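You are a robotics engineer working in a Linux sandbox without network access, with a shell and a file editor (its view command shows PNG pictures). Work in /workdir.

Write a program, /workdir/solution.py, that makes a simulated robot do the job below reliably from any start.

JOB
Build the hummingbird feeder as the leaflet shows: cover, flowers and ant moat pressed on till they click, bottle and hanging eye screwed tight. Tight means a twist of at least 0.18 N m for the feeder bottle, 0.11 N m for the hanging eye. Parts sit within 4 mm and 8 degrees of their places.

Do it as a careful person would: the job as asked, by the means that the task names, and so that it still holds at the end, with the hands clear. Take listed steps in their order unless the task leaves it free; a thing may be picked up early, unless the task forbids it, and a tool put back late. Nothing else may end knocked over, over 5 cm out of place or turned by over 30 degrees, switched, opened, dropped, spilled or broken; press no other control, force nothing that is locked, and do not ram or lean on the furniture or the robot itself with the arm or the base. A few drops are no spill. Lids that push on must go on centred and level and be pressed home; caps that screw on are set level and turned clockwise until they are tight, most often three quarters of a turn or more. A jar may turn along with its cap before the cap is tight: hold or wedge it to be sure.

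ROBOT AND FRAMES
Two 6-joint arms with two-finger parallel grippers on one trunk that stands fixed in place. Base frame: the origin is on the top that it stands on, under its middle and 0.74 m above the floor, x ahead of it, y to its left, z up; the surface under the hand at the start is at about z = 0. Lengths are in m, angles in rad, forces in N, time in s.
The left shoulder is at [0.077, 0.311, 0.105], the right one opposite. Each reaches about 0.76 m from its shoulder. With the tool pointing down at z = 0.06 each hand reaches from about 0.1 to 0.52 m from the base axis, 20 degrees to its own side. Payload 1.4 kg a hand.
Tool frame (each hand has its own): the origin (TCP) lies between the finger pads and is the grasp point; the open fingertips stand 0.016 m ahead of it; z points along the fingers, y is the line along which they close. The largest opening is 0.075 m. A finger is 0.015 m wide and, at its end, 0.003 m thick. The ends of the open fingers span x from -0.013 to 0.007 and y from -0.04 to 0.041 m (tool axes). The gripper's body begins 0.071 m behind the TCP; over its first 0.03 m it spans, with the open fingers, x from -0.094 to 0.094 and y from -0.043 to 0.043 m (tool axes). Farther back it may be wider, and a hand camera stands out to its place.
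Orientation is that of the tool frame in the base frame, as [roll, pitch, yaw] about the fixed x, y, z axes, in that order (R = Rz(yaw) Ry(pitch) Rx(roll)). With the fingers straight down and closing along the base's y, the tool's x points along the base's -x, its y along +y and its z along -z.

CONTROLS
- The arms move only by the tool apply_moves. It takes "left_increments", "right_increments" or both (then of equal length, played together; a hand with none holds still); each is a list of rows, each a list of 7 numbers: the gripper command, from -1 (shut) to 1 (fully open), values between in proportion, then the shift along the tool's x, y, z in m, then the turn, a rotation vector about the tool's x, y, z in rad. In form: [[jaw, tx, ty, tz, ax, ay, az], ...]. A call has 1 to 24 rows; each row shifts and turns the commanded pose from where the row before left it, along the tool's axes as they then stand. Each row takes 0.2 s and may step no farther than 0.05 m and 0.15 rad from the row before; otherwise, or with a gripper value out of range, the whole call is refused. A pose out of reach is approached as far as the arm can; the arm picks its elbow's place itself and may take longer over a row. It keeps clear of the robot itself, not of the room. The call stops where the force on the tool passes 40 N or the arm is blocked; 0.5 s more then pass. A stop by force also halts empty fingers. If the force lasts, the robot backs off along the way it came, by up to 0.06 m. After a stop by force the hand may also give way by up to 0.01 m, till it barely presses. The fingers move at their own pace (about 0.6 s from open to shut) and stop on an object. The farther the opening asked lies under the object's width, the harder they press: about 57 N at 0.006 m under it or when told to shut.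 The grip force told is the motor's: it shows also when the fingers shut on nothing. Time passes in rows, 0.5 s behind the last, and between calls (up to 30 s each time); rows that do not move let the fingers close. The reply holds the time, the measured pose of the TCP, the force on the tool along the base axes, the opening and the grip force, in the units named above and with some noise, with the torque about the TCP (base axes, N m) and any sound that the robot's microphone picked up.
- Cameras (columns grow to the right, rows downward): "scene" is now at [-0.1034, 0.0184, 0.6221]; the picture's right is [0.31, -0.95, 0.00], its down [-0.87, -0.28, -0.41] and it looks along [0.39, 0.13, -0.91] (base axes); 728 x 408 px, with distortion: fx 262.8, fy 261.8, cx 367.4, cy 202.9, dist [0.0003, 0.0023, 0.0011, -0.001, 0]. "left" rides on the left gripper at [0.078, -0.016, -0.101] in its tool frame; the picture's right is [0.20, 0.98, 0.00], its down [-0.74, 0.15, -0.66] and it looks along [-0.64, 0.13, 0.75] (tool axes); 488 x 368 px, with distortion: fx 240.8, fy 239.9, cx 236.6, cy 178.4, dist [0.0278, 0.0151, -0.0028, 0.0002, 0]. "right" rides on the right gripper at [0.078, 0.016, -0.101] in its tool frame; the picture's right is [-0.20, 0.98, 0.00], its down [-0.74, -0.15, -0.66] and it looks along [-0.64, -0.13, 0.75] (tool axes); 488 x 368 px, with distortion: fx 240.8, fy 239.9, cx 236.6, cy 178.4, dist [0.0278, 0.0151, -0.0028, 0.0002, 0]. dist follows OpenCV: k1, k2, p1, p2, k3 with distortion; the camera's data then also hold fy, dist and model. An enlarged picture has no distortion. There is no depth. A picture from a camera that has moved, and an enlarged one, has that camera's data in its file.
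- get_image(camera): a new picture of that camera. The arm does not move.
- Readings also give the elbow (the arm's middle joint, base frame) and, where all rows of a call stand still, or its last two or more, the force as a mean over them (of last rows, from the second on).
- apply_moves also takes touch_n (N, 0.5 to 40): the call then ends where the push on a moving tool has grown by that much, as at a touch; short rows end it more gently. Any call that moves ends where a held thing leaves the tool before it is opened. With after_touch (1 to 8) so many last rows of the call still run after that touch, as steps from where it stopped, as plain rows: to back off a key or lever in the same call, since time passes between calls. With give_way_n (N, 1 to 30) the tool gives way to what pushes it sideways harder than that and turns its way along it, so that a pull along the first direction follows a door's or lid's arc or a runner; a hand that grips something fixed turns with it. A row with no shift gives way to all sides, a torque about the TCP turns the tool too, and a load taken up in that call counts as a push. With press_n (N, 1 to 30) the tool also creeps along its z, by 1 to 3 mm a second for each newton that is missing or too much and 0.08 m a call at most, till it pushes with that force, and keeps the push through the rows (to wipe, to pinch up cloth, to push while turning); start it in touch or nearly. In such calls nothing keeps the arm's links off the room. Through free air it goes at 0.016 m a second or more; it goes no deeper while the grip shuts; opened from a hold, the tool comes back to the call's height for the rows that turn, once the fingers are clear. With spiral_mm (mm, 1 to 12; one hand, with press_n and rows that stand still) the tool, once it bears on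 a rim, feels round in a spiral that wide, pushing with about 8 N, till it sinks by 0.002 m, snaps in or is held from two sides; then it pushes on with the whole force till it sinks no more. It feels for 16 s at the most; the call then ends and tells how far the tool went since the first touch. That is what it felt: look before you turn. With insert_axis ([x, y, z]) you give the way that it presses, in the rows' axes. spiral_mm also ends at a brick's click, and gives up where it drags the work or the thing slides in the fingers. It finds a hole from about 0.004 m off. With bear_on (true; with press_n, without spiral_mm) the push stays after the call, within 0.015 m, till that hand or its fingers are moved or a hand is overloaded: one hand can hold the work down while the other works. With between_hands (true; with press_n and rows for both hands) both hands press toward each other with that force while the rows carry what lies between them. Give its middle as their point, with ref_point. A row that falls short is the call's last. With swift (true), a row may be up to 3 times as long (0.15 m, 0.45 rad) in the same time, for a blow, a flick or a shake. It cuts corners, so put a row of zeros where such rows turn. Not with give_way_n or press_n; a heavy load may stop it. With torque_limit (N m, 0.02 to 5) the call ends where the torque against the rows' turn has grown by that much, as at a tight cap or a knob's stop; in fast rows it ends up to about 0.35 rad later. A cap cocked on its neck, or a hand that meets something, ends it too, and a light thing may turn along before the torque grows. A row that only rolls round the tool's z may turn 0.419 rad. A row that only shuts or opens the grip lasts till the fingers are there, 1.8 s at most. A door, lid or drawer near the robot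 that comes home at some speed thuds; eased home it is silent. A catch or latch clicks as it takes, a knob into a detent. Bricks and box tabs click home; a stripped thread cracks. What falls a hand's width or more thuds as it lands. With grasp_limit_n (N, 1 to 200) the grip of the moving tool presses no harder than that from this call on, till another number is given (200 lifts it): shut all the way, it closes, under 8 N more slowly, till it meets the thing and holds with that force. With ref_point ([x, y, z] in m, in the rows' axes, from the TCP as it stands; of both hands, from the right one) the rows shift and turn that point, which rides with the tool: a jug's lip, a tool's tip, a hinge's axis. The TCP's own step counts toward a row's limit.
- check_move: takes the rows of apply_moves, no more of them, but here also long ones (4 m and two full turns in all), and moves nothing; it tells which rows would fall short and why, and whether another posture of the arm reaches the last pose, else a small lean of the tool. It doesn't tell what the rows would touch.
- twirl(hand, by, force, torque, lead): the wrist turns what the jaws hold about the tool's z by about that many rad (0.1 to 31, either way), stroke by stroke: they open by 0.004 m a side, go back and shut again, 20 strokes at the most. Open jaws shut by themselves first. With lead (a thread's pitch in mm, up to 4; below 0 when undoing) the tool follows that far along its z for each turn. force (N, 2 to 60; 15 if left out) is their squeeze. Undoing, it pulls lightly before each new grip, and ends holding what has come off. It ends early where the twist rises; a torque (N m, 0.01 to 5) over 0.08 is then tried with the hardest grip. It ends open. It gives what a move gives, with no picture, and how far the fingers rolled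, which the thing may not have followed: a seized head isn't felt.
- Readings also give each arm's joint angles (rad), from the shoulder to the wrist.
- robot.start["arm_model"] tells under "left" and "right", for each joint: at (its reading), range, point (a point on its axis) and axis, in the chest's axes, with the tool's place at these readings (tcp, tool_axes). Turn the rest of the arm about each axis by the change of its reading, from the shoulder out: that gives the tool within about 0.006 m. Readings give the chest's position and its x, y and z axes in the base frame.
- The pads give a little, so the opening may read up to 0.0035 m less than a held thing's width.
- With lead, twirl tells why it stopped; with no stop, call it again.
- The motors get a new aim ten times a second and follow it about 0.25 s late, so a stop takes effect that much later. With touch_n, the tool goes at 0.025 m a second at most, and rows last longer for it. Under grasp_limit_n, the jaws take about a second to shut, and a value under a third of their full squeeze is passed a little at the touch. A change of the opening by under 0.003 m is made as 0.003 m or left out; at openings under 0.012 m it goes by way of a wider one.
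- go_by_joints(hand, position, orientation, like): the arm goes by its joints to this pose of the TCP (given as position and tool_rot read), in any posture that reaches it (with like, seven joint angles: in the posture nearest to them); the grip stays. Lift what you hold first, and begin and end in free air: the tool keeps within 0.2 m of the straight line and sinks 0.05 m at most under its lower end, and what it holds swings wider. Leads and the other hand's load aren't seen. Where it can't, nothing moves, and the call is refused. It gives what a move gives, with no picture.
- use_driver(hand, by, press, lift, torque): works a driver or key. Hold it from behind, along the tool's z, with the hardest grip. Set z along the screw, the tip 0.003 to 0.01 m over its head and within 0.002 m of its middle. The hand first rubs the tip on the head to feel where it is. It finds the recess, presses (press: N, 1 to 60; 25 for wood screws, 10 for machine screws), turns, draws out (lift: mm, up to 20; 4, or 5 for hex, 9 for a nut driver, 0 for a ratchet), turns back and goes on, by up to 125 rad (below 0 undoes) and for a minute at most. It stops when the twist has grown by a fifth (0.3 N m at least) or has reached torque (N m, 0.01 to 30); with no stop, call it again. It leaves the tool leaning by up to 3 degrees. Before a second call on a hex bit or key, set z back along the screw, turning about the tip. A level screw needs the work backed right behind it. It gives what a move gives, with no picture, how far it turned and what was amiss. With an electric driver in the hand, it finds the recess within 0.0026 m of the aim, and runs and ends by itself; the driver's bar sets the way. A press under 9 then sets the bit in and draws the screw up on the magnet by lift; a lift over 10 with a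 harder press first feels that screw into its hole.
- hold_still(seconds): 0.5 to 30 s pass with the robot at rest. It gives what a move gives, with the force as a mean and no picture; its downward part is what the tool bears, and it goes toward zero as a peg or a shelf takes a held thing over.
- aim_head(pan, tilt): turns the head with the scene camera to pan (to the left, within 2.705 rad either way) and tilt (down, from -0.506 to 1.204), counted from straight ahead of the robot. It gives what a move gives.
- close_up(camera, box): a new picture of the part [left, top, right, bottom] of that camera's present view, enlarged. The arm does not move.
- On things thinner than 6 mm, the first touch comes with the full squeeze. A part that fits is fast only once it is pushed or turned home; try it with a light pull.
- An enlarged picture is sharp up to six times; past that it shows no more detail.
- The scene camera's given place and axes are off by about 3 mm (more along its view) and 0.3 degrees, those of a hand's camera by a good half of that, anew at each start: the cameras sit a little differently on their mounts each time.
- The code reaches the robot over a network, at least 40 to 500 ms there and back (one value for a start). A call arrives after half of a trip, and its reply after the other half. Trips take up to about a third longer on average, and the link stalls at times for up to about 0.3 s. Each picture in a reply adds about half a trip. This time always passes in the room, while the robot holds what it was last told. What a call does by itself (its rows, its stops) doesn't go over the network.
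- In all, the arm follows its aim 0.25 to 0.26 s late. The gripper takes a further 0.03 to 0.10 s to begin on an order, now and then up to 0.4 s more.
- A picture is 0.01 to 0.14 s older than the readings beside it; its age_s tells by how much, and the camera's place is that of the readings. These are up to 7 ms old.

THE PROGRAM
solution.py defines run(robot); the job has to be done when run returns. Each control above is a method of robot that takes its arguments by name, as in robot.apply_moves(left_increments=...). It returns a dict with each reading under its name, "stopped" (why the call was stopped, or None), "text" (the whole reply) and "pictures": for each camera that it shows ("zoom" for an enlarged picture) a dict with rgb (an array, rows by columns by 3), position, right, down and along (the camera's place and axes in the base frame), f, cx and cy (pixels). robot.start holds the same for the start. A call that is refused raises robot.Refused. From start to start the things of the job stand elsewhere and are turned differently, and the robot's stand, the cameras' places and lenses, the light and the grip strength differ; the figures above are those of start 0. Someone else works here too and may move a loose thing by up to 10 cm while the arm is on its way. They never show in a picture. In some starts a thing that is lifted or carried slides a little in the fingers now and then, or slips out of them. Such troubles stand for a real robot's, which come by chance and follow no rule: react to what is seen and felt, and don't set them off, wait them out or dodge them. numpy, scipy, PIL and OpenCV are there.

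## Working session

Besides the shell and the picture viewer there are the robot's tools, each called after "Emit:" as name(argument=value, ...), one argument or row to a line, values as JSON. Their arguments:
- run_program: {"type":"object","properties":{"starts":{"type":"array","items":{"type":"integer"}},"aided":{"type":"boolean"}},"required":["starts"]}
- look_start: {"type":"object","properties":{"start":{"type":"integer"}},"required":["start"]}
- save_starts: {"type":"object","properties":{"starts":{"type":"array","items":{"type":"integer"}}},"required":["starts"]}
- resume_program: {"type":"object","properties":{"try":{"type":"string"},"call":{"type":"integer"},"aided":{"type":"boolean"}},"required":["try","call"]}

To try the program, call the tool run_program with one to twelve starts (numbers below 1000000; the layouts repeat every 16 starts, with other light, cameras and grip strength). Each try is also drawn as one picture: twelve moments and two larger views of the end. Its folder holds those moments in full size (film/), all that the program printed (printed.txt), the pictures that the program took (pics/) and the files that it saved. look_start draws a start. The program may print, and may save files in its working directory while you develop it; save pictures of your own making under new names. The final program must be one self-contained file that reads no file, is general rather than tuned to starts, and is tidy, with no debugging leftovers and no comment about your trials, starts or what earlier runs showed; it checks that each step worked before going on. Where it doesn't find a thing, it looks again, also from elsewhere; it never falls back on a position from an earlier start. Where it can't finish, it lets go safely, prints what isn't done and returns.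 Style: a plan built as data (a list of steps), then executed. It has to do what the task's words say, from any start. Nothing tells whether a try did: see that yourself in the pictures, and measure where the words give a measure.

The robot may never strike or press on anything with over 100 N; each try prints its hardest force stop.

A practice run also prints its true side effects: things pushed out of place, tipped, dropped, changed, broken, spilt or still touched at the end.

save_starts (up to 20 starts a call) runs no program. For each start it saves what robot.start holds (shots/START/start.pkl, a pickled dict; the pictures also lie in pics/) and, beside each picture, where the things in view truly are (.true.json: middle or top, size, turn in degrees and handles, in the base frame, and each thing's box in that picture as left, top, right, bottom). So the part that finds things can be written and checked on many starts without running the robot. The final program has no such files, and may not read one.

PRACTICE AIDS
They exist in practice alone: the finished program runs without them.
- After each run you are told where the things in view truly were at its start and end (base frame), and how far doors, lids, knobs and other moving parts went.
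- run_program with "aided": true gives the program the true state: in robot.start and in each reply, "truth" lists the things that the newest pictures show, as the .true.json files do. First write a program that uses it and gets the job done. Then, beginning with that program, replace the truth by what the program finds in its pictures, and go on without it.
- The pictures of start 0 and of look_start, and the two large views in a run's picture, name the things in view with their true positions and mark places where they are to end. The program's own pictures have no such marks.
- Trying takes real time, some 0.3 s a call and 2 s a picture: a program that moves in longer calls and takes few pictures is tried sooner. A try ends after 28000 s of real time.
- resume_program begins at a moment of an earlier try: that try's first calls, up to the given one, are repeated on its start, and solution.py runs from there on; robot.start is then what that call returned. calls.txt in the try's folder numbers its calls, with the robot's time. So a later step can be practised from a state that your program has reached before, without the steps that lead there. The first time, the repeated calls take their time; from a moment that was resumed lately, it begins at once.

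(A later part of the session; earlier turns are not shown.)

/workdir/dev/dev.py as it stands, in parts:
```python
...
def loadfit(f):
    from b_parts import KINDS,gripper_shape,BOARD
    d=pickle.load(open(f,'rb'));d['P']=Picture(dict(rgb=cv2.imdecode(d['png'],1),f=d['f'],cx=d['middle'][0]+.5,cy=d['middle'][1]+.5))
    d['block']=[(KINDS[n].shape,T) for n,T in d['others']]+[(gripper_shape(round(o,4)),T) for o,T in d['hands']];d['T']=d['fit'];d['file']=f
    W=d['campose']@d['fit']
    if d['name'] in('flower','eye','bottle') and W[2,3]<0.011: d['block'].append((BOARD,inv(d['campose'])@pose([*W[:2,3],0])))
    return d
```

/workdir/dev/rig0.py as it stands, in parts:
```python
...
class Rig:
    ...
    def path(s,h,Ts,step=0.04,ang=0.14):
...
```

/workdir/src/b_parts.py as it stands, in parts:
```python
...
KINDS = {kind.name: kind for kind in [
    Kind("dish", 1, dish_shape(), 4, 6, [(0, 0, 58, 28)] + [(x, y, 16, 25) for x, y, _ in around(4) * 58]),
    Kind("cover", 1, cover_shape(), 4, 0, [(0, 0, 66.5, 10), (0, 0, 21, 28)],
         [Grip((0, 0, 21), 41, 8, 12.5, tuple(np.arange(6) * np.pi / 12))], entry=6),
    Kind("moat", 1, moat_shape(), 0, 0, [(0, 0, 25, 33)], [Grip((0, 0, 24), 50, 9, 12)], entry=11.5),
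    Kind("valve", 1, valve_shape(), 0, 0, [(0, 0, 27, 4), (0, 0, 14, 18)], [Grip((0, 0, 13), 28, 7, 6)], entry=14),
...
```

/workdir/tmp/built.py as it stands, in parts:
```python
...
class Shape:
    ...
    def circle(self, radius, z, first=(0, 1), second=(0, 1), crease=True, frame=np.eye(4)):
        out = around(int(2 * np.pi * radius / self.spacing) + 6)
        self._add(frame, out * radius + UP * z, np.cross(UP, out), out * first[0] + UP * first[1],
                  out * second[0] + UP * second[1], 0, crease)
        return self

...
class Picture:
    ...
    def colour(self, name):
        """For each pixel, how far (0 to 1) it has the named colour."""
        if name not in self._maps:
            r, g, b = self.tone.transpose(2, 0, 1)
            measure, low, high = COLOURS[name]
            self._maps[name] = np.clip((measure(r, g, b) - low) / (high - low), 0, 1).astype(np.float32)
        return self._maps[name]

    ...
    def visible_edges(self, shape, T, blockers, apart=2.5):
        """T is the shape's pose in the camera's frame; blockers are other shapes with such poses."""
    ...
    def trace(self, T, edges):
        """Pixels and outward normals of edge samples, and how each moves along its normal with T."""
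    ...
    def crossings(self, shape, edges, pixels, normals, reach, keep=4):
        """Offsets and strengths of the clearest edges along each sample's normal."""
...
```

```bash
cd /workdir && cat src/k_screw.py src/l_plan.py; cat dev/dev.py; cat solution.py; cat tmp/sol_full.py
```

```text
from j_fit import *  # BUILD


# --------------------------------------------------------------------------------------
# Screwing
# --------------------------------------------------------------------------------------

BEARING_DOWN = 7.0  # newtons, while turning
SIDE_GRIP = Grip((0, 0, 21), 50, 5, 0)
STAND_OFF = pose([0, 0, -42 * MM])


class Screwing(Fitting):
    def orbit(self, seat, hand, angles, pitch=0.0):
        """The poses of a hand that goes round the axis of a seat, along a thread."""
        axis = seat.pose
        return np.array([axis @ pose(UP * pitch * a / (2 * np.pi), UP * a) @ inv(axis) @ hand for a in angles])

    def scope(self, arm, seat, hand, way):
        """How far a hand can go round a seat, anticlockwise (1) or clockwise (-1)."""
        angles = np.arange(0, 4.4, 0.05)
        hands = self.orbit(seat, hand, way * angles)
        spare, room = leeway(arm.solve(hands) + arm.reading - arm.posture), self.hands_apart(arm, hands, 43 * MM)
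        fine = (spare > min(0.1, spare[0] - 0.005)) & (room > min(3 * MM, room[0] - MM))
        return angles[np.cumprod(fine) > 0][-1]

    def turn(self, arm, seat, start, angles, **options):
        """Turn the hand clockwise through angles, counted from its starting pose, while it bears down."""
        hands = self.orbit(seat, start, [angles[0] + 0.05, *angles], arm.load.kind.pitch * MM)
        readings, aims = arm.readings_for(arm.solve(hands)), []
        for before, reading in zip(readings, readings[1:]):
            droop, friction = arm.droop_and_friction(reading)
            J = joint_motions(link_frames(arm.carrier, arm.true_joints(reading)), seat.pose[:3, 3])
            strain = np.clip(10 * unit(reading - before), -1, 1)
            aims.append(reading + droop + strain * friction - J[2] * BEARING_DOWN / STIFFNESS)
        return self.play(arm, aims, **options)

    def stroke(self, arm, seat, twist):
        """Turn the load as far as the arm can: briskly while the thread has far to go, and then
        bit by bit. Tells whether it has become tight."""
        thing = arm.load
        self.push(arm, BEARING_DOWN - 2, seat.pose[:3, 3])
        free_run = (self.measure(arm, seat)[2] / MM - 1.0) / thing.kind.pitch * 2 * np.pi
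        start = arm.hand.pose
        scope = self.scope(arm, seat, start, -1)
        DEV.note("stroke", scope, free_run)  # DEV
        if min(scope, free_run) > 0.2:
            self.turn(arm, seat, start, -np.arange(0.1, min(scope, free_run) + 0.01, 0.1), torque_limit=0.4)
        for _ in range(120):
            turned = wrap(heading(start @ inv(arm.hand.pose)) - 2) + 2
            if turned > scope - 0.08 and arm.moment[2] < twist / 2:
                break
            self.turn(arm, seat, start, [-turned - (np.clip(arm.moment[2], 0.2, twist - 0.1) + 0.45) / STIFFNESS[5]])
            DEV.note("  turned", turned * 1000, arm.moment * 100, arm.force, seat.offset(thing)[:3] / MM, self.other(arm).moment[2], level=1)  # DEV
            if arm.moment[2] > twist:
                return True
        return False

    def regrip(self, arm, seat):
        """Let go, swing back as far as the arm can, and take hold again."""
        thing, slant = arm.load, arm.hold.slant
        holds = [hold.turned(turn) for hold in holds_for(thing.name) if hold.slant == slant for turn in thing.kind.turns()]
        self.release(arm, seat.host, max(hold.opening for hold in holds) - 4 * MM)
        start = arm.hand.pose
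        angles = np.array([wrap(heading(thing.pose @ hold.hand @ inv(start)) - 2) + 2 for hold in holds])
        best = np.where(angles < self.scope(arm, seat, start, 1) + 0.03, angles, -9).argmax()
        hands = self.orbit(seat, thing.pose @ holds[best].hand, np.linspace(-angles[best], 0, int(abs(angles[best]) / 0.12) + 2))
        self.follow(arm, arm.readings_for(arm.solve(hands)))
        self.find_seat(arm, seat)
        self.close_on(arm, thing, holds[best])

    def screw(self, arm, seat, twist):
        """Turn the load until it resists with a twist (N m)."""
        for _ in range(50):
            if self.stroke(arm, seat, twist):
                return
            self.regrip(arm, seat)
        raise Failure(f"the {arm.load.name} does not get tight")

    def steady(self, arm, thing):
        """Hold a fitted part from the side, so that it cannot turn along."""
        x, y, _ = thing.centre - arm.base[:3, 3]
        hand = SIDE_GRIP.hand(np.arctan2(y, x) - 0.3 * np.sign(arm.base[1, 3]), np.pi / 2)
        arm.jaw = WIDEST
        self.travel(arm, arm.solve(pose(thing.pose[:3, 3]) @ hand @ STAND_OFF))
        arm.steadying = True
        arm.loosen(2 * arm.STRAY)
        self.align(arm, arm.hand, lambda: pose(self.locate(arm, thing)[:3, 3]) @ hand @ STAND_OFF,
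                   np.diag(1 / deviations(3, 3, 2, 3)), 3)
        self.straight(arm, pose(thing.pose[:3, 3]) @ hand)
        self.align(arm, arm.hand, lambda: pose(self.locate(arm, thing)[:3, 3]) @ hand,
                   np.diag(1 / deviations(1, 1.5, 0.8, 4)), 3)
        self.move_jaws(arm, 0.0)
        self.relax(arm)
        DEV.note("steadied", arm.opening / MM, arm.force)  # DEV
        if abs(arm.opening / MM - SIDE_GRIP.width) > 4:
            raise Failure(f"the fingers did not close on the {thing.name}")

    def stop_steadying(self, arm):
        if arm.steadying:
            self.relax(arm)
            self.move_jaws(arm, WIDEST)
            arm.steadying = False
            self.straight(arm, arm.hand.pose @ STAND_OFF)
from k_screw import *  # BUILD


# --------------------------------------------------------------------------------------
# Carrying out a step of the leaflet
# --------------------------------------------------------------------------------------

ATTEMPTS = 6


class Assembly(Screwing):
    snaps_due = 0

    def let_down(self, arm, seat, step):
        """For a part that simply rests in its seat."""
        self.enter(arm, seat)
        self.lower(arm, seat, -2 * MM)
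        for force in (5, 10):
            if self.measure(arm, seat)[2] > 1.5 * MM:
                self.push(arm, force, arm.load.pose[:3, 3])

    def drop_in(self, arm, seat, step):
        """For a part whose seat lies deeper than the fingers can follow."""
        mouth = arm.load.kind.entry * MM
        self.measure(arm, seat)
        self.lower(arm, seat, mouth + 3 * MM)
        self.hover(arm, seat, 3 * MM, deviations(0.4, 1.5, 0.9, 8), 5)
        self.dip(arm, seat, 3 * MM)

    def snap_on(self, arm, seat, step):
        self.enter(arm, seat)
        self.lower(arm, seat, 0.0)
        self.measure(arm, seat)
        if not self.press(arm, self.snaps_due + 1):
            raise Failure(f"the {arm.load.name} did not click")

    def screw_in(self, arm, seat, step):
        self.enter(arm, seat)
        self.screw(arm, seat, step.twist)

    def pair_off(self, name, seats):
        """The part and seat to begin with, if each part is to go where it gets most easily."""
        things = [thing for thing in self.all(name) if thing.found and not thing.fitted]
        if not things:
            raise Failure(f"no {name} can be found")
        origins = [[self.efforts(arm, thing, thing.pose) for arm in self.arms] for thing in things]
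        targets = [[self.efforts(arm, things[0], seat.goal(things[0]), True) for arm in self.arms] for seat in seats]
        costs = np.array([[self.transfer(things[0], origin, target)[0] for target in targets] for origin in origins])
        order = min(itertools.permutations(range(len(seats)), len(things)),
                    key=lambda order: costs[range(len(things)), order].clip(0, 3 + RELAY_COST).sum())
        first = costs[range(len(things)), order].argmin()
        return things[first], seats[order[first]]

    def fetch(self, thing, seat):
        """Get a part into a hand that can fit it; returns that arm."""
        for _ in range(3):
            cost, arm, hold, spot = self.next_carry(thing, seat.goal(thing))
            DEV.note("CARRY", thing.name, cost, arm.name, hold.slant, spot is not None)  # DEV
            if cost >= NO_WAY:
                break
            self.pick(arm, thing, hold)
            if spot is None:
                return arm
            self.set_down(arm, spot)
        raise Failure(f"neither hand can bring the {thing.name} to its place")

    def retake(self, thing):
        """Take hold of a part that is in its seat but not yet home; returns the arm."""
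        efforts = [self.efforts(arm, thing, thing.pose, True) for arm in self.arms]
        cost, arm, hold = self.transfer(thing, efforts, efforts, thing.kind.turns(at_seat=True))
        if cost >= NO_WAY:
            raise Failure(f"neither hand can get at the {thing.name}")
        self.take_hold(arm, thing, hold)
        return arm

    def inspect(self, arm, seat):
        """Let the load go and make sure that it sits in its place."""
        thing = arm.load
        self.release(arm, seat.host, arm.hold.opening)
        self.stop_steadying(self.other(arm))
        self.withdraw(arm, thing)
        if thing.kind.soft:
            thing.place(seat.host, seat.local, deviations(0.5, 2, 3, 1))
        self.find_seat(arm, seat)
        self.locate(arm, thing)
        offset = seat.offset(thing)
        DEV.note("off", thing.name, offset[:3] / MM, offset[3:] / DEG, self.snaps)  # DEV
        if norm(offset[:3]) > 3 * MM or norm(offset[3:]) > 7 * DEG:
            raise Failure(f"the {thing.name} does not sit in its place")

    def install(self, thing, seat, step):
        arm = next((arm for arm in self.arms if arm.load is thing), None)
        if arm is None:
            arm = self.retake(thing) if thing.parent else self.fetch(thing, seat)
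        if step.steadied:
            self.steady(self.other(arm), seat.host)
        if norm(seat.offset(thing)[:3]) > thing.kind.entry * MM + HOVER:
            self.present(arm, seat)
        step.method(self, arm, seat, step)
        self.inspect(arm, seat)
        thing.fitted, self.snaps_due = True, self.snaps

    def recover(self):
        """After a failure, free the hands of all that they do not hold well, and find what is missing."""
        for arm in self.arms:
            self.relax(arm)
            self.stop_steadying(arm)
            if arm.load and not self.holds_load(arm):
                arm.load.found = False
                self.release(arm, None, arm.hold.opening)
        for arm in self.arms:
            if not arm.load:
                self.get_clear(arm)
        if not all(thing.found for thing in self.things):
            self.survey(AS_LAID_OUT)

    def carry_out(self, step):
        host = self.all(step.host)[0]
        landmarks = tuple(thing for thing in self.things if thing.name == step.landmarks)
        seats, failures = [Seat(host, place, landmarks) for place in step.places], 0
        thing = seat = None
        while seats:
            try:
                if not (thing and thing.found and not thing.fitted):
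                    thing, seat = self.pair_off(step.part, seats)
                self.install(thing, seat, step)
                seats, failures = [other for other in seats if other is not seat], 0
                DEV.checkpoint(self, f"{step.part}{len(seats)}")  # DEV
            except Failure as failure:
                failures += 1
                DEV.failed(self, failure)  # DEV
                if failures == ATTEMPTS:
                    raise
                self.recover()

    def finish(self):
        """Let go of everything and take the hands away."""
        for arm in self.arms:
            self.stop_steadying(arm)
        for arm in self.arms:
            if arm.load:
                self.release(arm)
            self.get_clear(arm)
            self.stand_aside(arm)


# --------------------------------------------------------------------------------------
# The plan
# --------------------------------------------------------------------------------------

@dataclass
class Step:
    """Parts of one kind go to their places on a host. twist: the reading (N m) at which a thread is
    tight; it includes the friction of the wrist and of a rubbing collar. steadied: the other hand
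    holds the host meanwhile. landmarks: parts that show where a hidden host is."""
    part: str
    host: str
    places: list
    method: object
    twist: float = 0.0
    steadied: bool = False
    landmarks: str = ""


def places(height, radius=0.0, count=1, phase=0.0):
    """Poses spaced evenly round a host's axis; lengths in millimetres."""
    return [spin(phase + 2 * np.pi * k / count) @ pose([radius * MM, 0, height * MM]) for k in range(count)]


PLAN = [
    Step("valve", "dish", places(4), Assembly.let_down),
    Step("perch", "dish", places(11.8, 62.7, 4), Assembly.let_down),
    Step("cover", "dish", places(22.4, phase=3 * DEG), Assembly.snap_on, landmarks="perch"),
    Step("flower", "cover", places(2.6, 42, 4, np.pi / 4), Assembly.snap_on),
    Step("ring", "cover", places(10.2), Assembly.drop_in),
    Step("bottle", "cover", places(13), Assembly.screw_in, twist=0.45),
    Step("moat", "bottle", places(98.4), Assembly.snap_on),
    Step("eye", "moat", places(23), Assembly.screw_in, twist=0.53, steadied=True),
]


def run(robot):
    robot = DEV.begin(robot)  # DEV
    assembly, remaining = Assembly(robot), list(PLAN)
    try:
        assembly.prepare()
        DEV.checkpoint(assembly, "cal")  # DEV
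        while remaining:
            assembly.carry_out(remaining[0])
            remaining.pop(0)
    except (Failure, robot.Refused) as failure:
        print(f"Stopped: {failure}. Not done: {', '.join(step.part for step in remaining)}.")
    else:
        print("The feeder is built.")
    assembly.finish()
"""Development hooks (not part of the final program)."""
import sys,os,pickle,builtins,time,re
os.environ.setdefault('OMP_NUM_THREADS','1')
sys.path[:0]=['/workdir/src','/workdir/dev','/workdir']
import numpy as np,cv2
from c_vision import *
def fmt(v):
    if isinstance(v,(float,np.floating)): return f'{v:.2f}'
    if isinstance(v,np.ndarray): return '['+' '.join(f'{x:.1f}' for x in v.ravel())+']'
    return str(v)
def overlay(P,items,blockers=(),s=1.5,gain=1.0):
    im=cv2.resize(np.clip(P.rgb[:,:,::-1]*gain,0,255).astype(np.uint8),None,fx=s,fy=s,interpolation=cv2.INTER_CUBIC)
    for i,(sh,T) in enumerate(items):
        e=P.visible_edges(sh,T,[x for j,x in enumerate(items) if j!=i]+list(blockers),4)
        px=(P.project(apply(T,e.points))+0.5)*s-0.5
        for p,l in zip(px,e.outer): cv2.circle(im,(int(p[0]*16),int(p[1]*16)),10,(0,255,255) if l else (255,255,0),-1,cv2.LINE_AA,4)
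    return im
KNOWN=re.compile(r'^(time_s|(left|right)_|chest|head pan|(left|right) joints allow)')
class Spy:
    def __init__(s,robot,dev): s._r=robot;s._d=dev;s.start=robot.start;s.Refused=robot.Refused
    def __getattr__(s,name):
        def f(**k):
            r=getattr(s._r,name)(**k);d=s._d;d.n+=1
            if 'time_s' in r:d.t=r['time_s']
            if r.get('truth'): d.truth=r['truth']
            pickle.dump((d.n,name,k,{a:b for a,b in r.items() if a!='pictures'}),d.calls)
            if name not in('close_up','get_image'):
                x=[l for l in r['text'].split('\n') if l and not KNOWN.match(l) and not l.startswith('truth')]
                if x or r['stopped']: d.note('!!',name,r['stopped'],' | '.join(x)[:400])
            return r
        return f
class Dev:
    n=0;t=0;truth=None;log=None
    def begin(s,robot):
        s.log=open('log.txt','w',buffering=1);s.calls=open('calls.pkl','wb',buffering=0);os.makedirs('fits',exist_ok=True);s.t0=time.time();s.n=0
        s.truth=s.truth0=robot.start.get('truth');return Spy(robot,s)
    def note(s,*a,level=0):
        line=f'{s.n:4d} {s.t:6.1f} '+'.'*level+' '.join(fmt(v) for v in a)
        print(line,file=s.log)
    def say(s,*a): s.note(*a);print(' '.join(fmt(v) for v in a))
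    def looked(s,w,P,cam,thing,expected,fit,surprise):
        g=gap(expected,fit.pose)
        s.note('look',cam.name,thing.name,'sup',fit.support,fit.count,'sur',round(surprise),'d',g[:3]/MM,g[3:]/DEG,'at',thing.local[:3,3]/MM,lean(thing.pose)/DEG,level=1)
        if s.log:
            bl=w.blockers(cam,thing)
            cv2.imwrite(f'fits/{s.n:04d}_{thing.name}.jpg',overlay(P,[(thing.shape,fit.pose)],bl))
            back=inv(cam.pose)
            pickle.dump(dict(png=cv2.imencode('.png',P.rgb)[1],f=P.f,middle=P.middle,cam=cam.name,campose=cam.pose,name=thing.name,expected=expected,fit=fit.pose,support=fit.support,held=any(a.load is thing for a in w.arms),
                others=[(o.name,back@o.pose) for o in w.things if o.found and o is not thing],hands=[(a.opening,back@a.hand.pose) for a in w.arms]),open(f'fits/{s.n:04d}_{thing.name}.pkl','wb'))
    def played(s,w,arm,reply): s.note('  at',arm.name,arm.hand.pose[:3,3]/MM,'F',arm.force,'M',arm.moment*100,'w',arm.opening/MM,'strain',arm.strain,level=2)
    def shot(s,w,cam,T,r,tag):
        P=w.snap(cam,T+around(8)@cam.pose[:3,:3].T*r);cv2.imwrite(f'fits/{s.n:04d}_{tag}.png',P.rgb[:,:,::-1])
    def failed(s,w,f):
        s.say('FAILURE',f);s.checkpoint(w,f'fail{s.n}')
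        for c in ['scene']+[a.name for a in w.arms if a.hand.pose[2,3]<0.3]:
            r=w.robot.get_image(camera=c);cv2.imwrite(f'fits/{s.n:04d}_fail_{c}.jpg',np.asarray(r['pictures'][c]['rgb'],np.uint8)[:,:,::-1])
        s.fails=getattr(s,'fails',0)+1
        if s.fails>=getattr(s,'maxfails',99): raise SystemExit('too many failures')
    def checkpoint(s,w,tag):
        d={k:v for k,v in w.__dict__.items() if k!='robot'};pickle.dump((s.n,d),open(f'cp_{tag}.pkl','wb'));s.note('CHECKPOINT',tag,'call',s.n)
    def resume(s,cls,robot,file):
        n,d=pickle.load(open(file,'rb'));w=cls.__new__(cls);w.__dict__.update(d);w.robot=robot;s.n=n;[t.__dict__.setdefault("squashed",None) for t in w.things];[a.__dict__.setdefault("steadying",False) for a in w.arms];return w
DEV=builtins.DEV=Dev()
def calls(run):
    f=open(f'{run}/calls.pkl','rb');C={}
    while True:
        try: n,name,k,r=pickle.load(f)
        except Exception: return C
        C[n]=(name,k,r)
def loadfit(f):
    from b_parts import KINDS,gripper_shape,BOARD
    d=pickle.load(open(f,'rb'));d['P']=Picture(dict(rgb=cv2.imdecode(d['png'],1),f=d['f'],cx=d['middle'][0]+.5,cy=d['middle'][1]+.5))
    d['block']=[(KINDS[n].shape,T) for n,T in d['others']]+[(gripper_shape(round(o,4)),T) for o,T in d['hands']];d['T']=d['fit'];d['file']=f
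    W=d['campose']@d['fit']
    if d['name'] in('flower','eye','bottle') and W[2,3]<0.011: d['block'].append((BOARD,inv(d['campose'])@pose([*W[:2,3],0])))
    return d
import sys;sys.path.insert(0,'/workdir/dev')
from dev import *
import l_plan,cProfile
DEV.maxfails=4
def run(robot):
    p=cProfile.Profile(time.process_time);p.enable()
    try: l_plan.run(robot)
    finally: p.disable();p.dump_stats('prof');print('cpu',time.process_time(),time.time()-DEV.t0)
import sys;sys.path.insert(0,'/workdir/dev')
from dev import *
from l_plan import *
DEV.maxfails=4
```

```bash
cd /workdir && cat src/c_vision.py; cat dev/ed.py dev/build.py; ls runs | tail -15; nproc; free -g
```

```text
from a_geometry import *  # BUILD


# --------------------------------------------------------------------------------------
# Pictures, and fitting shapes to their edges
# --------------------------------------------------------------------------------------

COLOURS = {
    "red": (lambda r, g, b: r - g - 0.8 * np.maximum(g - b, 0), 0.10, 0.35),
    "green": (lambda r, g, b: np.minimum(g - r, 2 * (g - b)), 0.08, 0.28),
    "yellow": (lambda r, g, b: np.minimum(g, r) - b - 0.2 * np.abs(r - g), 0.46, 0.76),
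    "gold": (lambda r, g, b: 0.3 * r + 0.7 * g - b - np.maximum(np.abs(r - g - 0.25) - 0.2, 0) * 3, 0.45, 0.80),
    "black": (lambda r, g, b: -np.maximum(r, g) - 2 * np.abs(r - b), -5.3, -4.8),
}


@dataclass
class Fit:
    """A thing's pose in a camera's frame, and how well the picture bears it out."""
    pose: np.ndarray
    information: np.ndarray
    pull: np.ndarray
    support: float
    count: int


@dataclass
class Edges:
    """The edge samples in view, in the shape's frame. An outer one borders on the background."""
    rows: np.ndarray
    points: np.ndarray
    tangents: np.ndarray
    out: np.ndarray
    outer: np.ndarray


class Picture:
    """An enlarged picture, which has no distortion."""

    def __init__(self, data):
        self.rgb = np.ascontiguousarray(data["rgb"], np.uint8)
        self.image = cv2.GaussianBlur(self.rgb.astype(np.float32), (0, 0), 0.7)
        self.height, self.width = self.rgb.shape[:2]
        self.f = float(data["f"])
        self.middle = np.array([data["cx"], data["cy"]], float) - 0.5
        self.tone = np.log(self.image + 20)
        self._maps = {}

    def colour(self, name):
        """For each pixel, how far (0 to 1) it has the named colour."""
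        if name not in self._maps:
            r, g, b = self.tone.transpose(2, 0, 1)
            measure, low, high = COLOURS[name]
            self._maps[name] = np.clip((measure(r, g, b) - low) / (high - low), 0, 1).astype(np.float32)
        return self._maps[name]

    def project(self, points):
        return points[..., :2] / points[..., 2:] * self.f + self.middle

    def rays(self, pixels):
        flat = (np.asarray(pixels, float) - self.middle) / self.f
        return np.concatenate([flat, np.ones_like(flat[..., :1])], -1)

    def contains(self, pixels, margin=3):
        return ((pixels > margin) & (pixels < [self.width - 1 - margin, self.height - 1 - margin])).all(-1)

    @staticmethod
    def sample(image, pixels):
        return cv2.remap(image, np.asarray(pixels, np.float32), None, cv2.INTER_LINEAR,
                         borderMode=cv2.BORDER_REPLICATE)

    def visible_edges(self, shape, T, blockers, apart=2.5):
        """T is the shape's pose in the camera's frame; blockers are other shapes with such poses."""
        eye = inv(T)[:3, 3]
        found = shape.outline(eye)
        points = apply(T, found[1])
        pixels = self.project(points)
        keep = np.flatnonzero((points[:, 2] > 0.02) & self.contains(pixels))
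        cells = np.floor(pixels[keep] / apart) @ [1, 4096]
        keep = keep[np.unique(cells, return_index=True)[1]]
        lifted = found[1] + found[3] * 0.15 * MM
        for other, at in [(shape, T), *blockers]:
            if len(keep):
                back = inv(at)
                keep = keep[~other.hides(back[:3, 3], apply(back @ T, lifted[keep]))]
        rows, points, tangents, out, limb = [v[keep] for v in found]
        if shape.plain:
            limb[limb] = ~shape.hides(eye, eye + 3 * (lifted[keep][limb] - eye))
        return Edges(rows, points, tangents, out, limb)

    def trace(self, T, edges):
        """Pixels and outward normals of edge samples, and how each moves along its normal with T."""
        p = apply(T, edges.points)
        plane = np.cross(p, edges.tangents @ T[:3, :3].T)
        plane *= np.where((plane * (edges.out @ T[:3, :3].T)).sum(1) < 0, -1, 1)[:, None]
        plane /= np.maximum(norm(plane[:, :2]), 1e-9)[:, None]
        shift = plane * self.f / p[:, 2:]
        return self.project(p), plane[:, :2], np.hstack([shift, np.cross(p - T[:3, 3], shift)])

    def tint(self, shape, edges, spots, step):
        """How well the colours a step inside and outside of spots suit each edge sample."""
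        if not shape.colour:
            return 1.0
        inside, outside = [self.sample(self.colour(shape.colour), spots + step[:, None] * k) for k in (-1, 1)]
        beyond = np.where(edges.outer[:, None], 1 - 0.8 * outside, 0.1 + 0.9 * outside)
        return np.where(shape.edges[edges.rows, 14:] > 0, (0.1 + 0.9 * inside) * beyond, 1.0)

    def crossings(self, shape, edges, pixels, normals, reach, keep=4):
        """Offsets and strengths of the clearest edges along each sample's normal."""
        steps = np.arange(-reach - 2, reach + 3)
        line = pixels[:, None] + normals[:, None] * steps[:, None]
        across = normals[:, None, ::-1] * [1, -1]
        lanes = [self.sample(self.image, line + across * k) for k in (-1.5, 0, 1.5)]
        profile = sum(lanes) / 3
        slope = norm(profile[:, 2:] - profile[:, :-2]) / 2
        left, mid, right = slope[:, :-2], slope[:, 1:-1], slope[:, 2:]
        floor = max(1.0, 2.2 * np.percentile(slope, 15))
        strength = np.where((mid > left) & (mid >= right) & (mid > floor), mid, 0)
        strength /= strength + 1.5 * floor + 0.04 * profile[:, 2:-2].max(2)
        strength *= mid ** 2 / (mid ** 2 + 0.6 * norm(lanes[2] - lanes[0])[:, 2:-2] ** 2 + 1e-6)
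        ringing = mid < 0.22 * cv2.dilate(mid, np.ones((1, 9), np.uint8))
        strength[ringing] *= 0.25
        if shape.colour != "gold":  # polished brass takes on the colours around it
            strength = strength * self.tint(shape, edges, line[:, 2:-2], 2 * normals)
        offsets = steps[2:-2] + (right - left) / np.maximum(4 * mid - 2 * left - 2 * right, 1e-9)
        best = np.argsort(-strength, 1)[:, :keep]
        strength = np.take_along_axis(strength, best, 1)
        return np.where(strength > 0, np.take_along_axis(offsets, best, 1), 1e3), strength

    def edge_tensor(self, blur):
        """The direction of the picture's edges at each pixel, fading where they are faint."""
        blur = 1.4 ** round(np.log(max(blur, 1.0)) / np.log(1.4))
        if blur not in self._maps:
            tone = cv2.GaussianBlur(self.tone, (0, 0), 0.6 * blur)
            gx, gy = [cv2.Sobel(tone, cv2.CV_32F, *d, scale=blur / 8) for d in ((1, 0), (0, 1))]
            tensor = np.dstack([(gx * gx).sum(2), (gx * gy).sum(2), (gy * gy).sum(2)])
            self._maps[blur] = tensor / (tensor[..., 0] + tensor[..., 2] + 0.06 ** 2)[..., None]
        return self._maps[blur]

    def scores(self, shape, T, moves, step, blockers=()):
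        """How well a shape lies on the picture's edges after each of some moves, a step (m) apart."""
        scale = self.f / max(apply(T, shape.centre)[2], 0.03)
        edges = self.visible_edges(shape, T, blockers, max(2.5, shape.radius * scale / 14))
        if len(edges.rows) < 10 or not len(moves):
            return np.zeros(len(moves))
        normals = self.trace(T, edges)[1]
        nx, ny = normals.T
        spots = self.project((apply(T, edges.points)[:, None] + moves).astype(np.float32))
        seen = np.einsum("smk,sk->sm", self.sample(self.edge_tensor(step * scale), spots),
                         np.c_[nx * nx - ny * ny, 4 * nx * ny, ny * ny - nx * nx].astype(np.float32))
        tint = self.tint(shape, edges, spots, (1 + 0.8 * step * scale) * normals)
        return (seen.clip(-0.6) * self.contains(spots, 0) * tint).mean(0)

    def seek(self, shape, T, spread, blockers, reach):
        """The best pose within reach (m) across the view, moved as its spread makes most likely."""
        centre = apply(T, shape.centre)
        step = max(centre[2] / self.f, reach / 14)
        moves = grid(reach, step)
        score = self.scores(shape, T, moves, step, blockers) * (1 - 0.1 * (norm(moves) / reach) ** 2)
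        across = np.c_[np.eye(2), -centre[:2] / centre[2]] @ np.c_[np.eye(3), -skew(centre - T[:3, 3])]
        return nudge(T, spread @ across.T @ np.linalg.solve(across @ spread @ across.T, moves[score.argmax(), :2]))

    def fit(self, shape, expected, spread, blockers=(), reach=0.0, start=None):
        """Fit a shape's pose in the camera's frame. spread is the covariance of the expected pose;
        the shape is first sought within reach (m) across the view."""
        T = expected if start is None else start
        stiffness = np.linalg.inv(spread)
        nothing = Fit(T, np.zeros((6, 6)), np.zeros(6), 0.0, 0)
        if apply(T, shape.centre)[2] < 0.03:
            return nothing
        if reach:
            T = self.seek(shape, T, spread, blockers, reach)
        for scale in (5.0, 3.5, 2.2, 1.4, 1.0, 0.8):
            if scale in (5.0, 2.2, 1.0):
                edges = self.visible_edges(shape, T, blockers)
                if len(edges.rows) < 12:
                    return nothing
            pixels, normals, J = self.trace(T, edges)
            offsets, strength = self.crossings(shape, edges, pixels, normals, int(2 * scale + 5))
            trust = min(1.0, 60 / len(J)) / (0.5 * scale) ** 2
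            step, back = np.zeros(6), gap(T, expected)
            for _ in range(5):
                likely = strength * np.exp(-0.5 * ((offsets - (J @ step)[:, None]) / scale) ** 2)
                share = likely / (likely.sum(1, keepdims=True) + 0.2)
                information = (J.T * share.sum(1)) @ J * trust
                pull = J.T @ (share * offsets).sum(1) * trust
                step = np.linalg.solve(information + stiffness, pull + stiffness @ back)
            T = nudge(T, step)
        borne_out = np.minimum(1, 4 * (strength * (np.abs(offsets - (J @ step)[:, None]) < 1.2)).max(1))
        support = np.average(borne_out, weights=0.6 + edges.outer)
        return Fit(T, information, pull - information @ step, support, len(J))
def sub(file,*pairs):
    p='/workdir/'+file;s=open(p).read()
    for a,b in zip(pairs[::2],pairs[1::2]):
        if isinstance(a,tuple):
            i=s.index(a[0]);j=s.index(a[1],i+1) if a[1] else len(s);s=s[:i]+b+s[j:]
        else:
            assert s.count(a)>=1,('missing',a);s=s.replace(a,b)
    open(p,'w').write(s)
import glob,re,sys
parts=[]
for f in sorted(glob.glob('/workdir/src/?_*.py')):
    parts.append('\n'.join(l for l in open(f).read().split('\n') if not l.rstrip().endswith(('# BUILD','# DEV'))).strip('\n'))
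s='\n\n\n'.join(parts)+'\n'
open(sys.argv[1] if len(sys.argv)>1 else '/workdir/solution.py','w').write(s);compile(s,'solution.py','exec');assert 'DEV' not in s.replace('deviations','');print(s.count('\n'),'lines')
027_start0
028_start0
029_start0
030_start1
030_start15
030_start2
030_start3
030_start4
030_start5
031_start10
031_start11
031_start25
031_start6
031_start7
031_start8
2
               total        used        free      shared  buff/cache   available
Mem:               3           0           3           0           0           3
Swap:              0           0           0
```

View /workdir/start0/pics/000_scene.png

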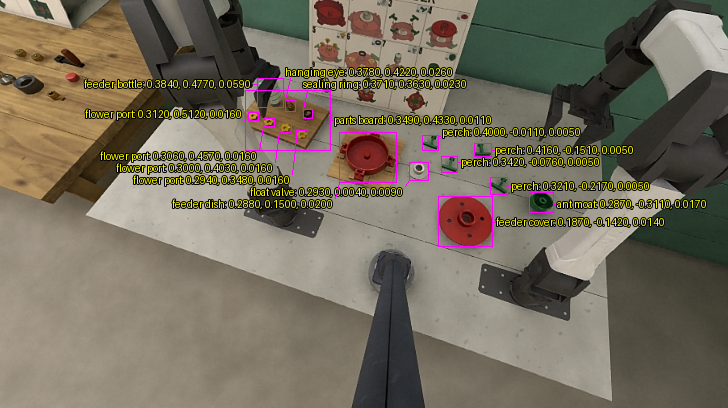

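```bash
cd /workdir && grep -v -E 'follow|trim|route' runs/031_start25/log.txt | awk '/CHECKPOINT bottle0/{p=1} p' | cut -c1-190 | head -70
```

```text
 713 1247.1 CHECKPOINT bottle0 call 713
 713 1247.1 CARRY moat 2.89 right 0.60 False
 714 1254.9 ..  at left [316.0 454.7 180.9] F [-2.1 -1.1 -2.7] M [-8.0 5.0 -2.0] w 71.00 strain [239.2 11.1 -15.1 -3.9 -8.1 -45.7]
 715 1260.6 ..  at left [21.7 629.7 176.0] F [-0.4 -4.9 -3.2] M [-4.0 -8.0 -4.0] w 71.00 strain [51.7 3.2 -5.2 -0.9 -2.2 -11.8]
 716 1263.4 ..  at left [-90.1 610.3 173.7] F [1.1 -0.4 -0.6] M [-2.0 -4.0 -9.0] w 71.00 strain [-1.4 1.2 -2.1 -0.0 -0.5 -1.2]
 717 1268.2 ..  at right [246.0 -275.5 62.1] F [1.3 -0.3 0.1] M [3.0 6.0 5.0] w 65.80 strain [-0.1 0.1 0.7 -0.8 0.7 -0.1]
 718 1268.2 .look right moat sup 0.81 771 sur 1 d [0.2 0.2 -0.6] [-0.3 -0.4 0.1] at [248.8 -280.5 0.1] 0.03
 718 1268.2   align [-0.1 -1.7 -0.7] [-0.5 0.2 -0.4] [-0.1 -0.8 -0.1 -0.2 0.1 -0.1]
 719 1272.1 ..  at right [244.8 -277.5 30.0] F [-0.2 -2.0 0.0] M [0.0 5.0 4.0] w 65.80 strain [0.2 2.6 0.2 -0.6 0.7 0.4]
 720 1272.1 .look right moat sup 0.77 741 sur 1 d [-0.1 0.3 -0.1] [0.1 1.4 -0.4] at [248.8 -280.5 0.1] 0.03
 720 1272.1   align [1.1 -0.3 0.1] [-0.2 0.2 0.8] [0.9 -0.2 0.1 -0.2 0.2 0.1]
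 721 1274.5 ..  at right [244.9 -277.7 29.8] F [-0.7 -0.8 0.5] M [4.0 0.0 0.0] w 49.20 strain [0.3 1.4 0.2 -0.6 0.6 0.3]
 721 1274.5 gripped moat 49.20 50
 722 1277.6 ..  at right [243.8 -277.9 55.9] F [-0.5 0.4 -1.6] M [5.0 -2.0 -1.0] w 49.20 strain [-0.7 -0.7 -0.7 0.4 0.2 -0.6]
 723 1277.6 .look right moat sup 0.72 694 sur 1 d [-0.8 0.2 0.1] [-0.1 -0.6 0.1] at [12.8 -0.1 27.1] 0.36
 724 1284.7 ..  at right [285.3 147.5 197.0] F [-2.5 -6.1 -4.2] M [7.0 -3.0 -5.0] w 49.20 strain [0.4 0.5 -0.0 0.2 -0.4 -0.6]
 725 1284.7 .look right moat sup 0.53 697 sur 0 d [0.0 -0.0 0.0] [0.1 0.4 -0.0] at [12.8 -0.1 27.1] 0.23
 726 1284.7 .look right moat sup 0.52 683 sur 0 d [0.0 -0.0 0.1] [-0.0 -0.3 0.2] at [12.8 -0.1 27.1] 0.23
 727 1284.7 .look right moat sup 0.47 649 sur 0 d [0.0 -0.1 0.2] [-0.6 -5.7 1.6] at [12.8 -0.1 27.1] 0.23
 727 1284.7 FAILURE the moat has slipped from the fingers
 727 1284.7 CHECKPOINT fail727 call 727
 731 1293.2 ..  at left [-89.3 610.0 173.2] F [-1.1 3.0 2.2] M [-1.0 -5.0 1.0] w 71.00 strain [-0.1 0.2 -0.3 0.1 -0.0 -0.1]
 732 1293.2 .look right moat sup 0.53 700 sur 0 d [0.0 -0.0 0.0] [0.1 0.4 -0.0] at [12.8 -0.1 27.1] 0.29
 733 1293.2 .look right moat sup 0.53 687 sur 0 d [0.0 -0.0 0.1] [0.1 0.3 0.0] at [12.8 -0.1 27.1] 0.29
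 734 1293.2 .look right moat sup 0.50 643 sur 0 d [0.0 -0.1 0.2] [-0.6 -5.7 1.6] at [12.8 -0.1 27.1] 0.29
 735 1300.8 ..  at right [285.9 146.7 197.4] F [0.3 1.0 0.6] M [1.0 3.0 -2.0] w 66.00 strain [0.6 0.6 -0.3 0.3 -0.7 -0.8]
 736 1302.1 ..  at left [-91.1 609.3 172.9] F [-0.9 3.4 2.1] M [3.0 -1.0 3.0] w 74.90 strain [-0.9 0.0 -0.1 -0.0 -0.2 -0.2]
 737 1303.5 ..  at right [285.6 146.9 197.4] F [0.1 0.5 -0.1] M [1.0 -1.0 2.0] w 74.20 strain [0.5 0.6 -0.3 0.2 -0.7 -0.8]
 738 1305.8 ..  at right [285.7 147.0 219.2] F [-1.5 -1.7 -1.3] M [4.0 1.0 -4.0] w 74.20 strain [-0.1 0.7 -0.7 0.7 -0.4 -0.5]
 739 1311.4 ..  at right [289.2 -302.8 175.6] F [2.3 -0.2 2.6] M [7.0 8.0 -1.0] w 74.20 strain [-0.4 -0.4 0.6 -0.8 -0.2 -0.8]
 742 1312.8 .look scene dish sup 0.70 301 sur 5 d [-0.1 -0.4 0.6] [0.1 0.0 0.1] at [288.5 150.5 6.0] 0.09
 743 1312.8 .look scene eye sup 0.97 154 sur 6 d [-0.6 0.4 1.2] [0.1 0.1 -0.0] at [366.9 436.2 3.9] 0.09
 756 1312.8 candidate moat 0.37 [395.0 190.0 16.5] 0.18 221
 756 1312.8 .look scene moat sup 0.18 221 sur 0 d [0.0 0.0 0.0] [0.0 0.0 0.0] at [387.0 182.0 0.0] 0.00
 757 1325.7 ..  at left [-204.5 524.3 175.3] F [3.5 -3.6 -3.3] M [4.0 3.0 -1.0] w 74.90 strain [-1.4 0.7 -0.8 0.7 -0.2 -1.0]
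 758 1330.4 ..  at right [139.3 -514.4 174.7] F [-0.3 0.0 0.5] M [-7.0 -1.0 5.0] w 74.20 strain [-0.0 -0.0 0.2 0.5 -0.1 0.6]
 773 1331.9 candidate moat 0.39 [410.0 182.5 16.5] 0.25 379
 773 1331.9 .look scene moat sup 0.25 379 sur 0 d [0.0 0.0 0.0] [0.0 0.0 0.0] at [402.0 174.5 0.0] 0.00
 774 1344.9 ..  at left [120.0 519.4 175.8] F [-0.4 2.5 3.4] M [-9.0 4.0 -5.0] w 74.90 strain [-1.1 0.1 0.5 -1.1 0.4 -0.4]
 775 1350.7 ..  at right [279.3 -230.7 174.7] F [-1.6 -0.4 -1.3] M [0.0 3.0 -2.0] w 74.20 strain [0.1 0.6 -0.9 -0.4 -0.5 -0.4]
 790 1352.4 candidate moat 0.38 [400.0 195.0 16.5] 0.16 330
 790 1352.4 .look scene moat sup 0.16 330 sur 0 d [0.0 0.0 0.0] [0.0 0.0 0.0] at [392.0 187.0 0.0] 0.00
 790 1352.4 FAILURE no moat can be found
 790 1352.4 CHECKPOINT fail790 call 790
 794 1363.3 ..  at left [120.5 519.6 175.7] F [0.4 1.3 1.3] M [-6.0 2.0 -1.0] w 74.90 strain [-0.1 0.0 -0.0 0.0 0.1 -0.1]
 795 1364.7 ..  at right [279.4 -230.7 174.7] F [0.9 -0.2 0.3] M [-1.0 2.0 3.0] w 74.20 strain [-0.0 0.0 -0.0 -0.0 -0.1 -0.0]
 796 1365.9 ..  at left [120.4 519.6 175.7] F [-0.1 1.4 0.9] M [-2.0 1.0 -3.0] w 74.90 strain [-0.1 0.0 -0.0 0.0 0.1 -0.1]
 797 1367.2 ..  at right [279.4 -230.7 174.7] F [0.8 -0.1 0.5] M [0.0 1.0 -1.0] w 74.20 strain [-0.0 0.0 -0.0 -0.0 -0.1 -0.0]
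 798 1371.2 ..  at left [-87.4 612.8 175.3] F [2.5 -4.0 -3.6] M [5.0 -2.0 -1.0] w 74.90 strain [-0.2 1.0 -1.3 1.0 -0.3 -0.8]
 799 1374.4 ..  at right [290.5 -300.0 174.6] F [-1.4 0.7 -0.9] M [0.0 -5.0 2.0] w 74.20 strain [-1.0 0.7 -0.9 0.9 0.4 0.6]
 802 1375.9 .look scene dish sup 0.70 298 sur 5 d [-0.2 -0.3 0.5] [0.1 0.0 0.1] at [288.6 150.5 6.0] 0.10
 803 1375.9 .look scene eye sup 0.99 147 sur 2 d [-0.6 0.1 1.0] [0.1 -0.1 -0.0] at [366.7 436.4 3.9] 0.11
 816 1375.9 candidate moat 0.38 [395.0 190.0 16.5] 0.16 223
 816 1375.9 .look scene moat sup 0.16 223 sur 0 d [0.0 0.0 0.0] [0.0 0.0 0.0] at [387.0 182.0 0.0] 0.00
 817 1388.8 ..  at left [-201.7 527.8 175.1] F [3.1 -4.1 -3.4] M [4.0 6.0 -4.0] w 74.90 strain [0.2 0.7 -0.9 0.8 0.9 -0.7]
 818 1393.6 ..  at right [141.4 -515.6 174.9] F [1.4 -1.2 1.1] M [-1.0 -5.0 5.0] w 74.20 strain [-0.0 -0.4 0.4 0.9 0.2 0.4]
 833 1395.1 candidate moat 0.38 [397.5 182.5 16.5] 0.16 225
 833 1395.1 .look scene moat sup 0.16 225 sur 0 d [0.0 0.0 0.0] [0.0 0.0 0.0] at [389.5 174.5 0.0] 0.00
 834 1408.2 ..  at left [121.2 520.7 175.3] F [-0.2 2.0 1.2] M [-4.0 3.0 0.0] w 74.90 strain [-0.6 -0.6 0.6 -1.0 0.5 -0.1]
 835 1414.0 ..  at right [280.4 -230.2 175.2] F [-0.8 -0.6 -1.2] M [2.0 -4.0 -6.0] w 74.20 strain [0.4 0.3 -0.8 0.4 -0.3 -0.6]
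 850 1415.7 candidate moat 0.39 [400.0 197.5 16.5] 0.19 281
 850 1415.7 .look scene moat sup 0.19 281 sur 0 d [0.0 0.0 0.0] [0.0 0.0 0.0] at [392.0 189.5 0.0] 0.00
 850 1415.7 FAILURE no moat can be found
 850 1415.7 CHECKPOINT fail850 call 850
 854 1426.8 ..  at left [121.4 520.8 175.5] F [0.2 0.8 0.3] M [4.0 -2.0 -1.0] w 74.90 strain [-0.3 -0.0 0.0 0.0 -0.0 -0.0]
 855 1428.2 ..  at right [280.4 -230.3 175.1] F [-0.2 -0.3 -0.8] M [-1.0 -2.0 -1.0] w 74.20 strain [0.2 0.0 -0.0 0.0 0.0 0.0]
 856 1429.5 ..  at left [121.4 520.8 175.5] F [-0.2 0.9 -0.1] M [0.0 2.0 0.0] w 74.90 strain [-0.3 -0.0 0.0 0.0 -0.0 -0.0]
 857 1430.7 ..  at right [280.4 -230.3 175.1] F [-0.1 0.0 -0.3] M [-1.0 -3.0 3.0] w 74.20 strain [0.2 0.0 -0.0 0.0 0.0 0.0]
 858 1434.7 ..  at left [-87.3 613.8 174.4] F [2.8 -4.6 -3.3] M [4.0 3.0 -1.0] w 74.90 strain [-0.1 0.8 -1.1 0.9 -0.3 -0.8]
 859 1437.9 ..  at right [290.9 -299.9 174.3] F [-1.5 0.3 -1.9] M [1.0 -2.0 3.0] w 74.20 strain [-0.9 0.4 -0.8 0.9 0.4 0.5]
```

```bash
cd /workdir && cat > tmp/v1.py <<'E'
import sys;sys.path.insert(0,'/workdir/dev')
from dev import *
from b_parts import *
ims=[]
for f in sys.argv[2:]:
    d=loadfit(f);P=d['P'];sh=KINDS[d['name']].shape
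    e=P.visible_edges(sh,d['T'],d['block'])
    px,nr,J=P.trace(d['T'],e);off,st=P.crossings(sh,e,px,nr,6)
    ok=np.minimum(1,4*(st*(np.abs(off)<1.2)).max(1))
    im=P.rgb[:,:,::-1].copy();a=im.copy()
    for p,o in zip(px,ok): cv2.circle(a,(int(p[0]*16),int(p[1]*16)),12,(0,int(255*o),int(255*(1-o))) if o<0.5 else (255,255,255),-1,cv2.LINE_AA,4)
    c=(P.colour(sh.colour)*255).astype(np.uint8) if sh.colour else im[...,0]*0
    ims.append(np.hstack([im,a,cv2.cvtColor(c,cv2.COLOR_GRAY2BGR)]))
cv2.imwrite(sys.argv[1],np.vstack(ims))
E
python3 tmp/v1.py tmp/a.png runs/031_start25/fits/0723_moat.pkl runs/031_start25/fits/0725_moat.pkl; cp tmp/v1.py dev/why.py
```

```text
(no output)
```

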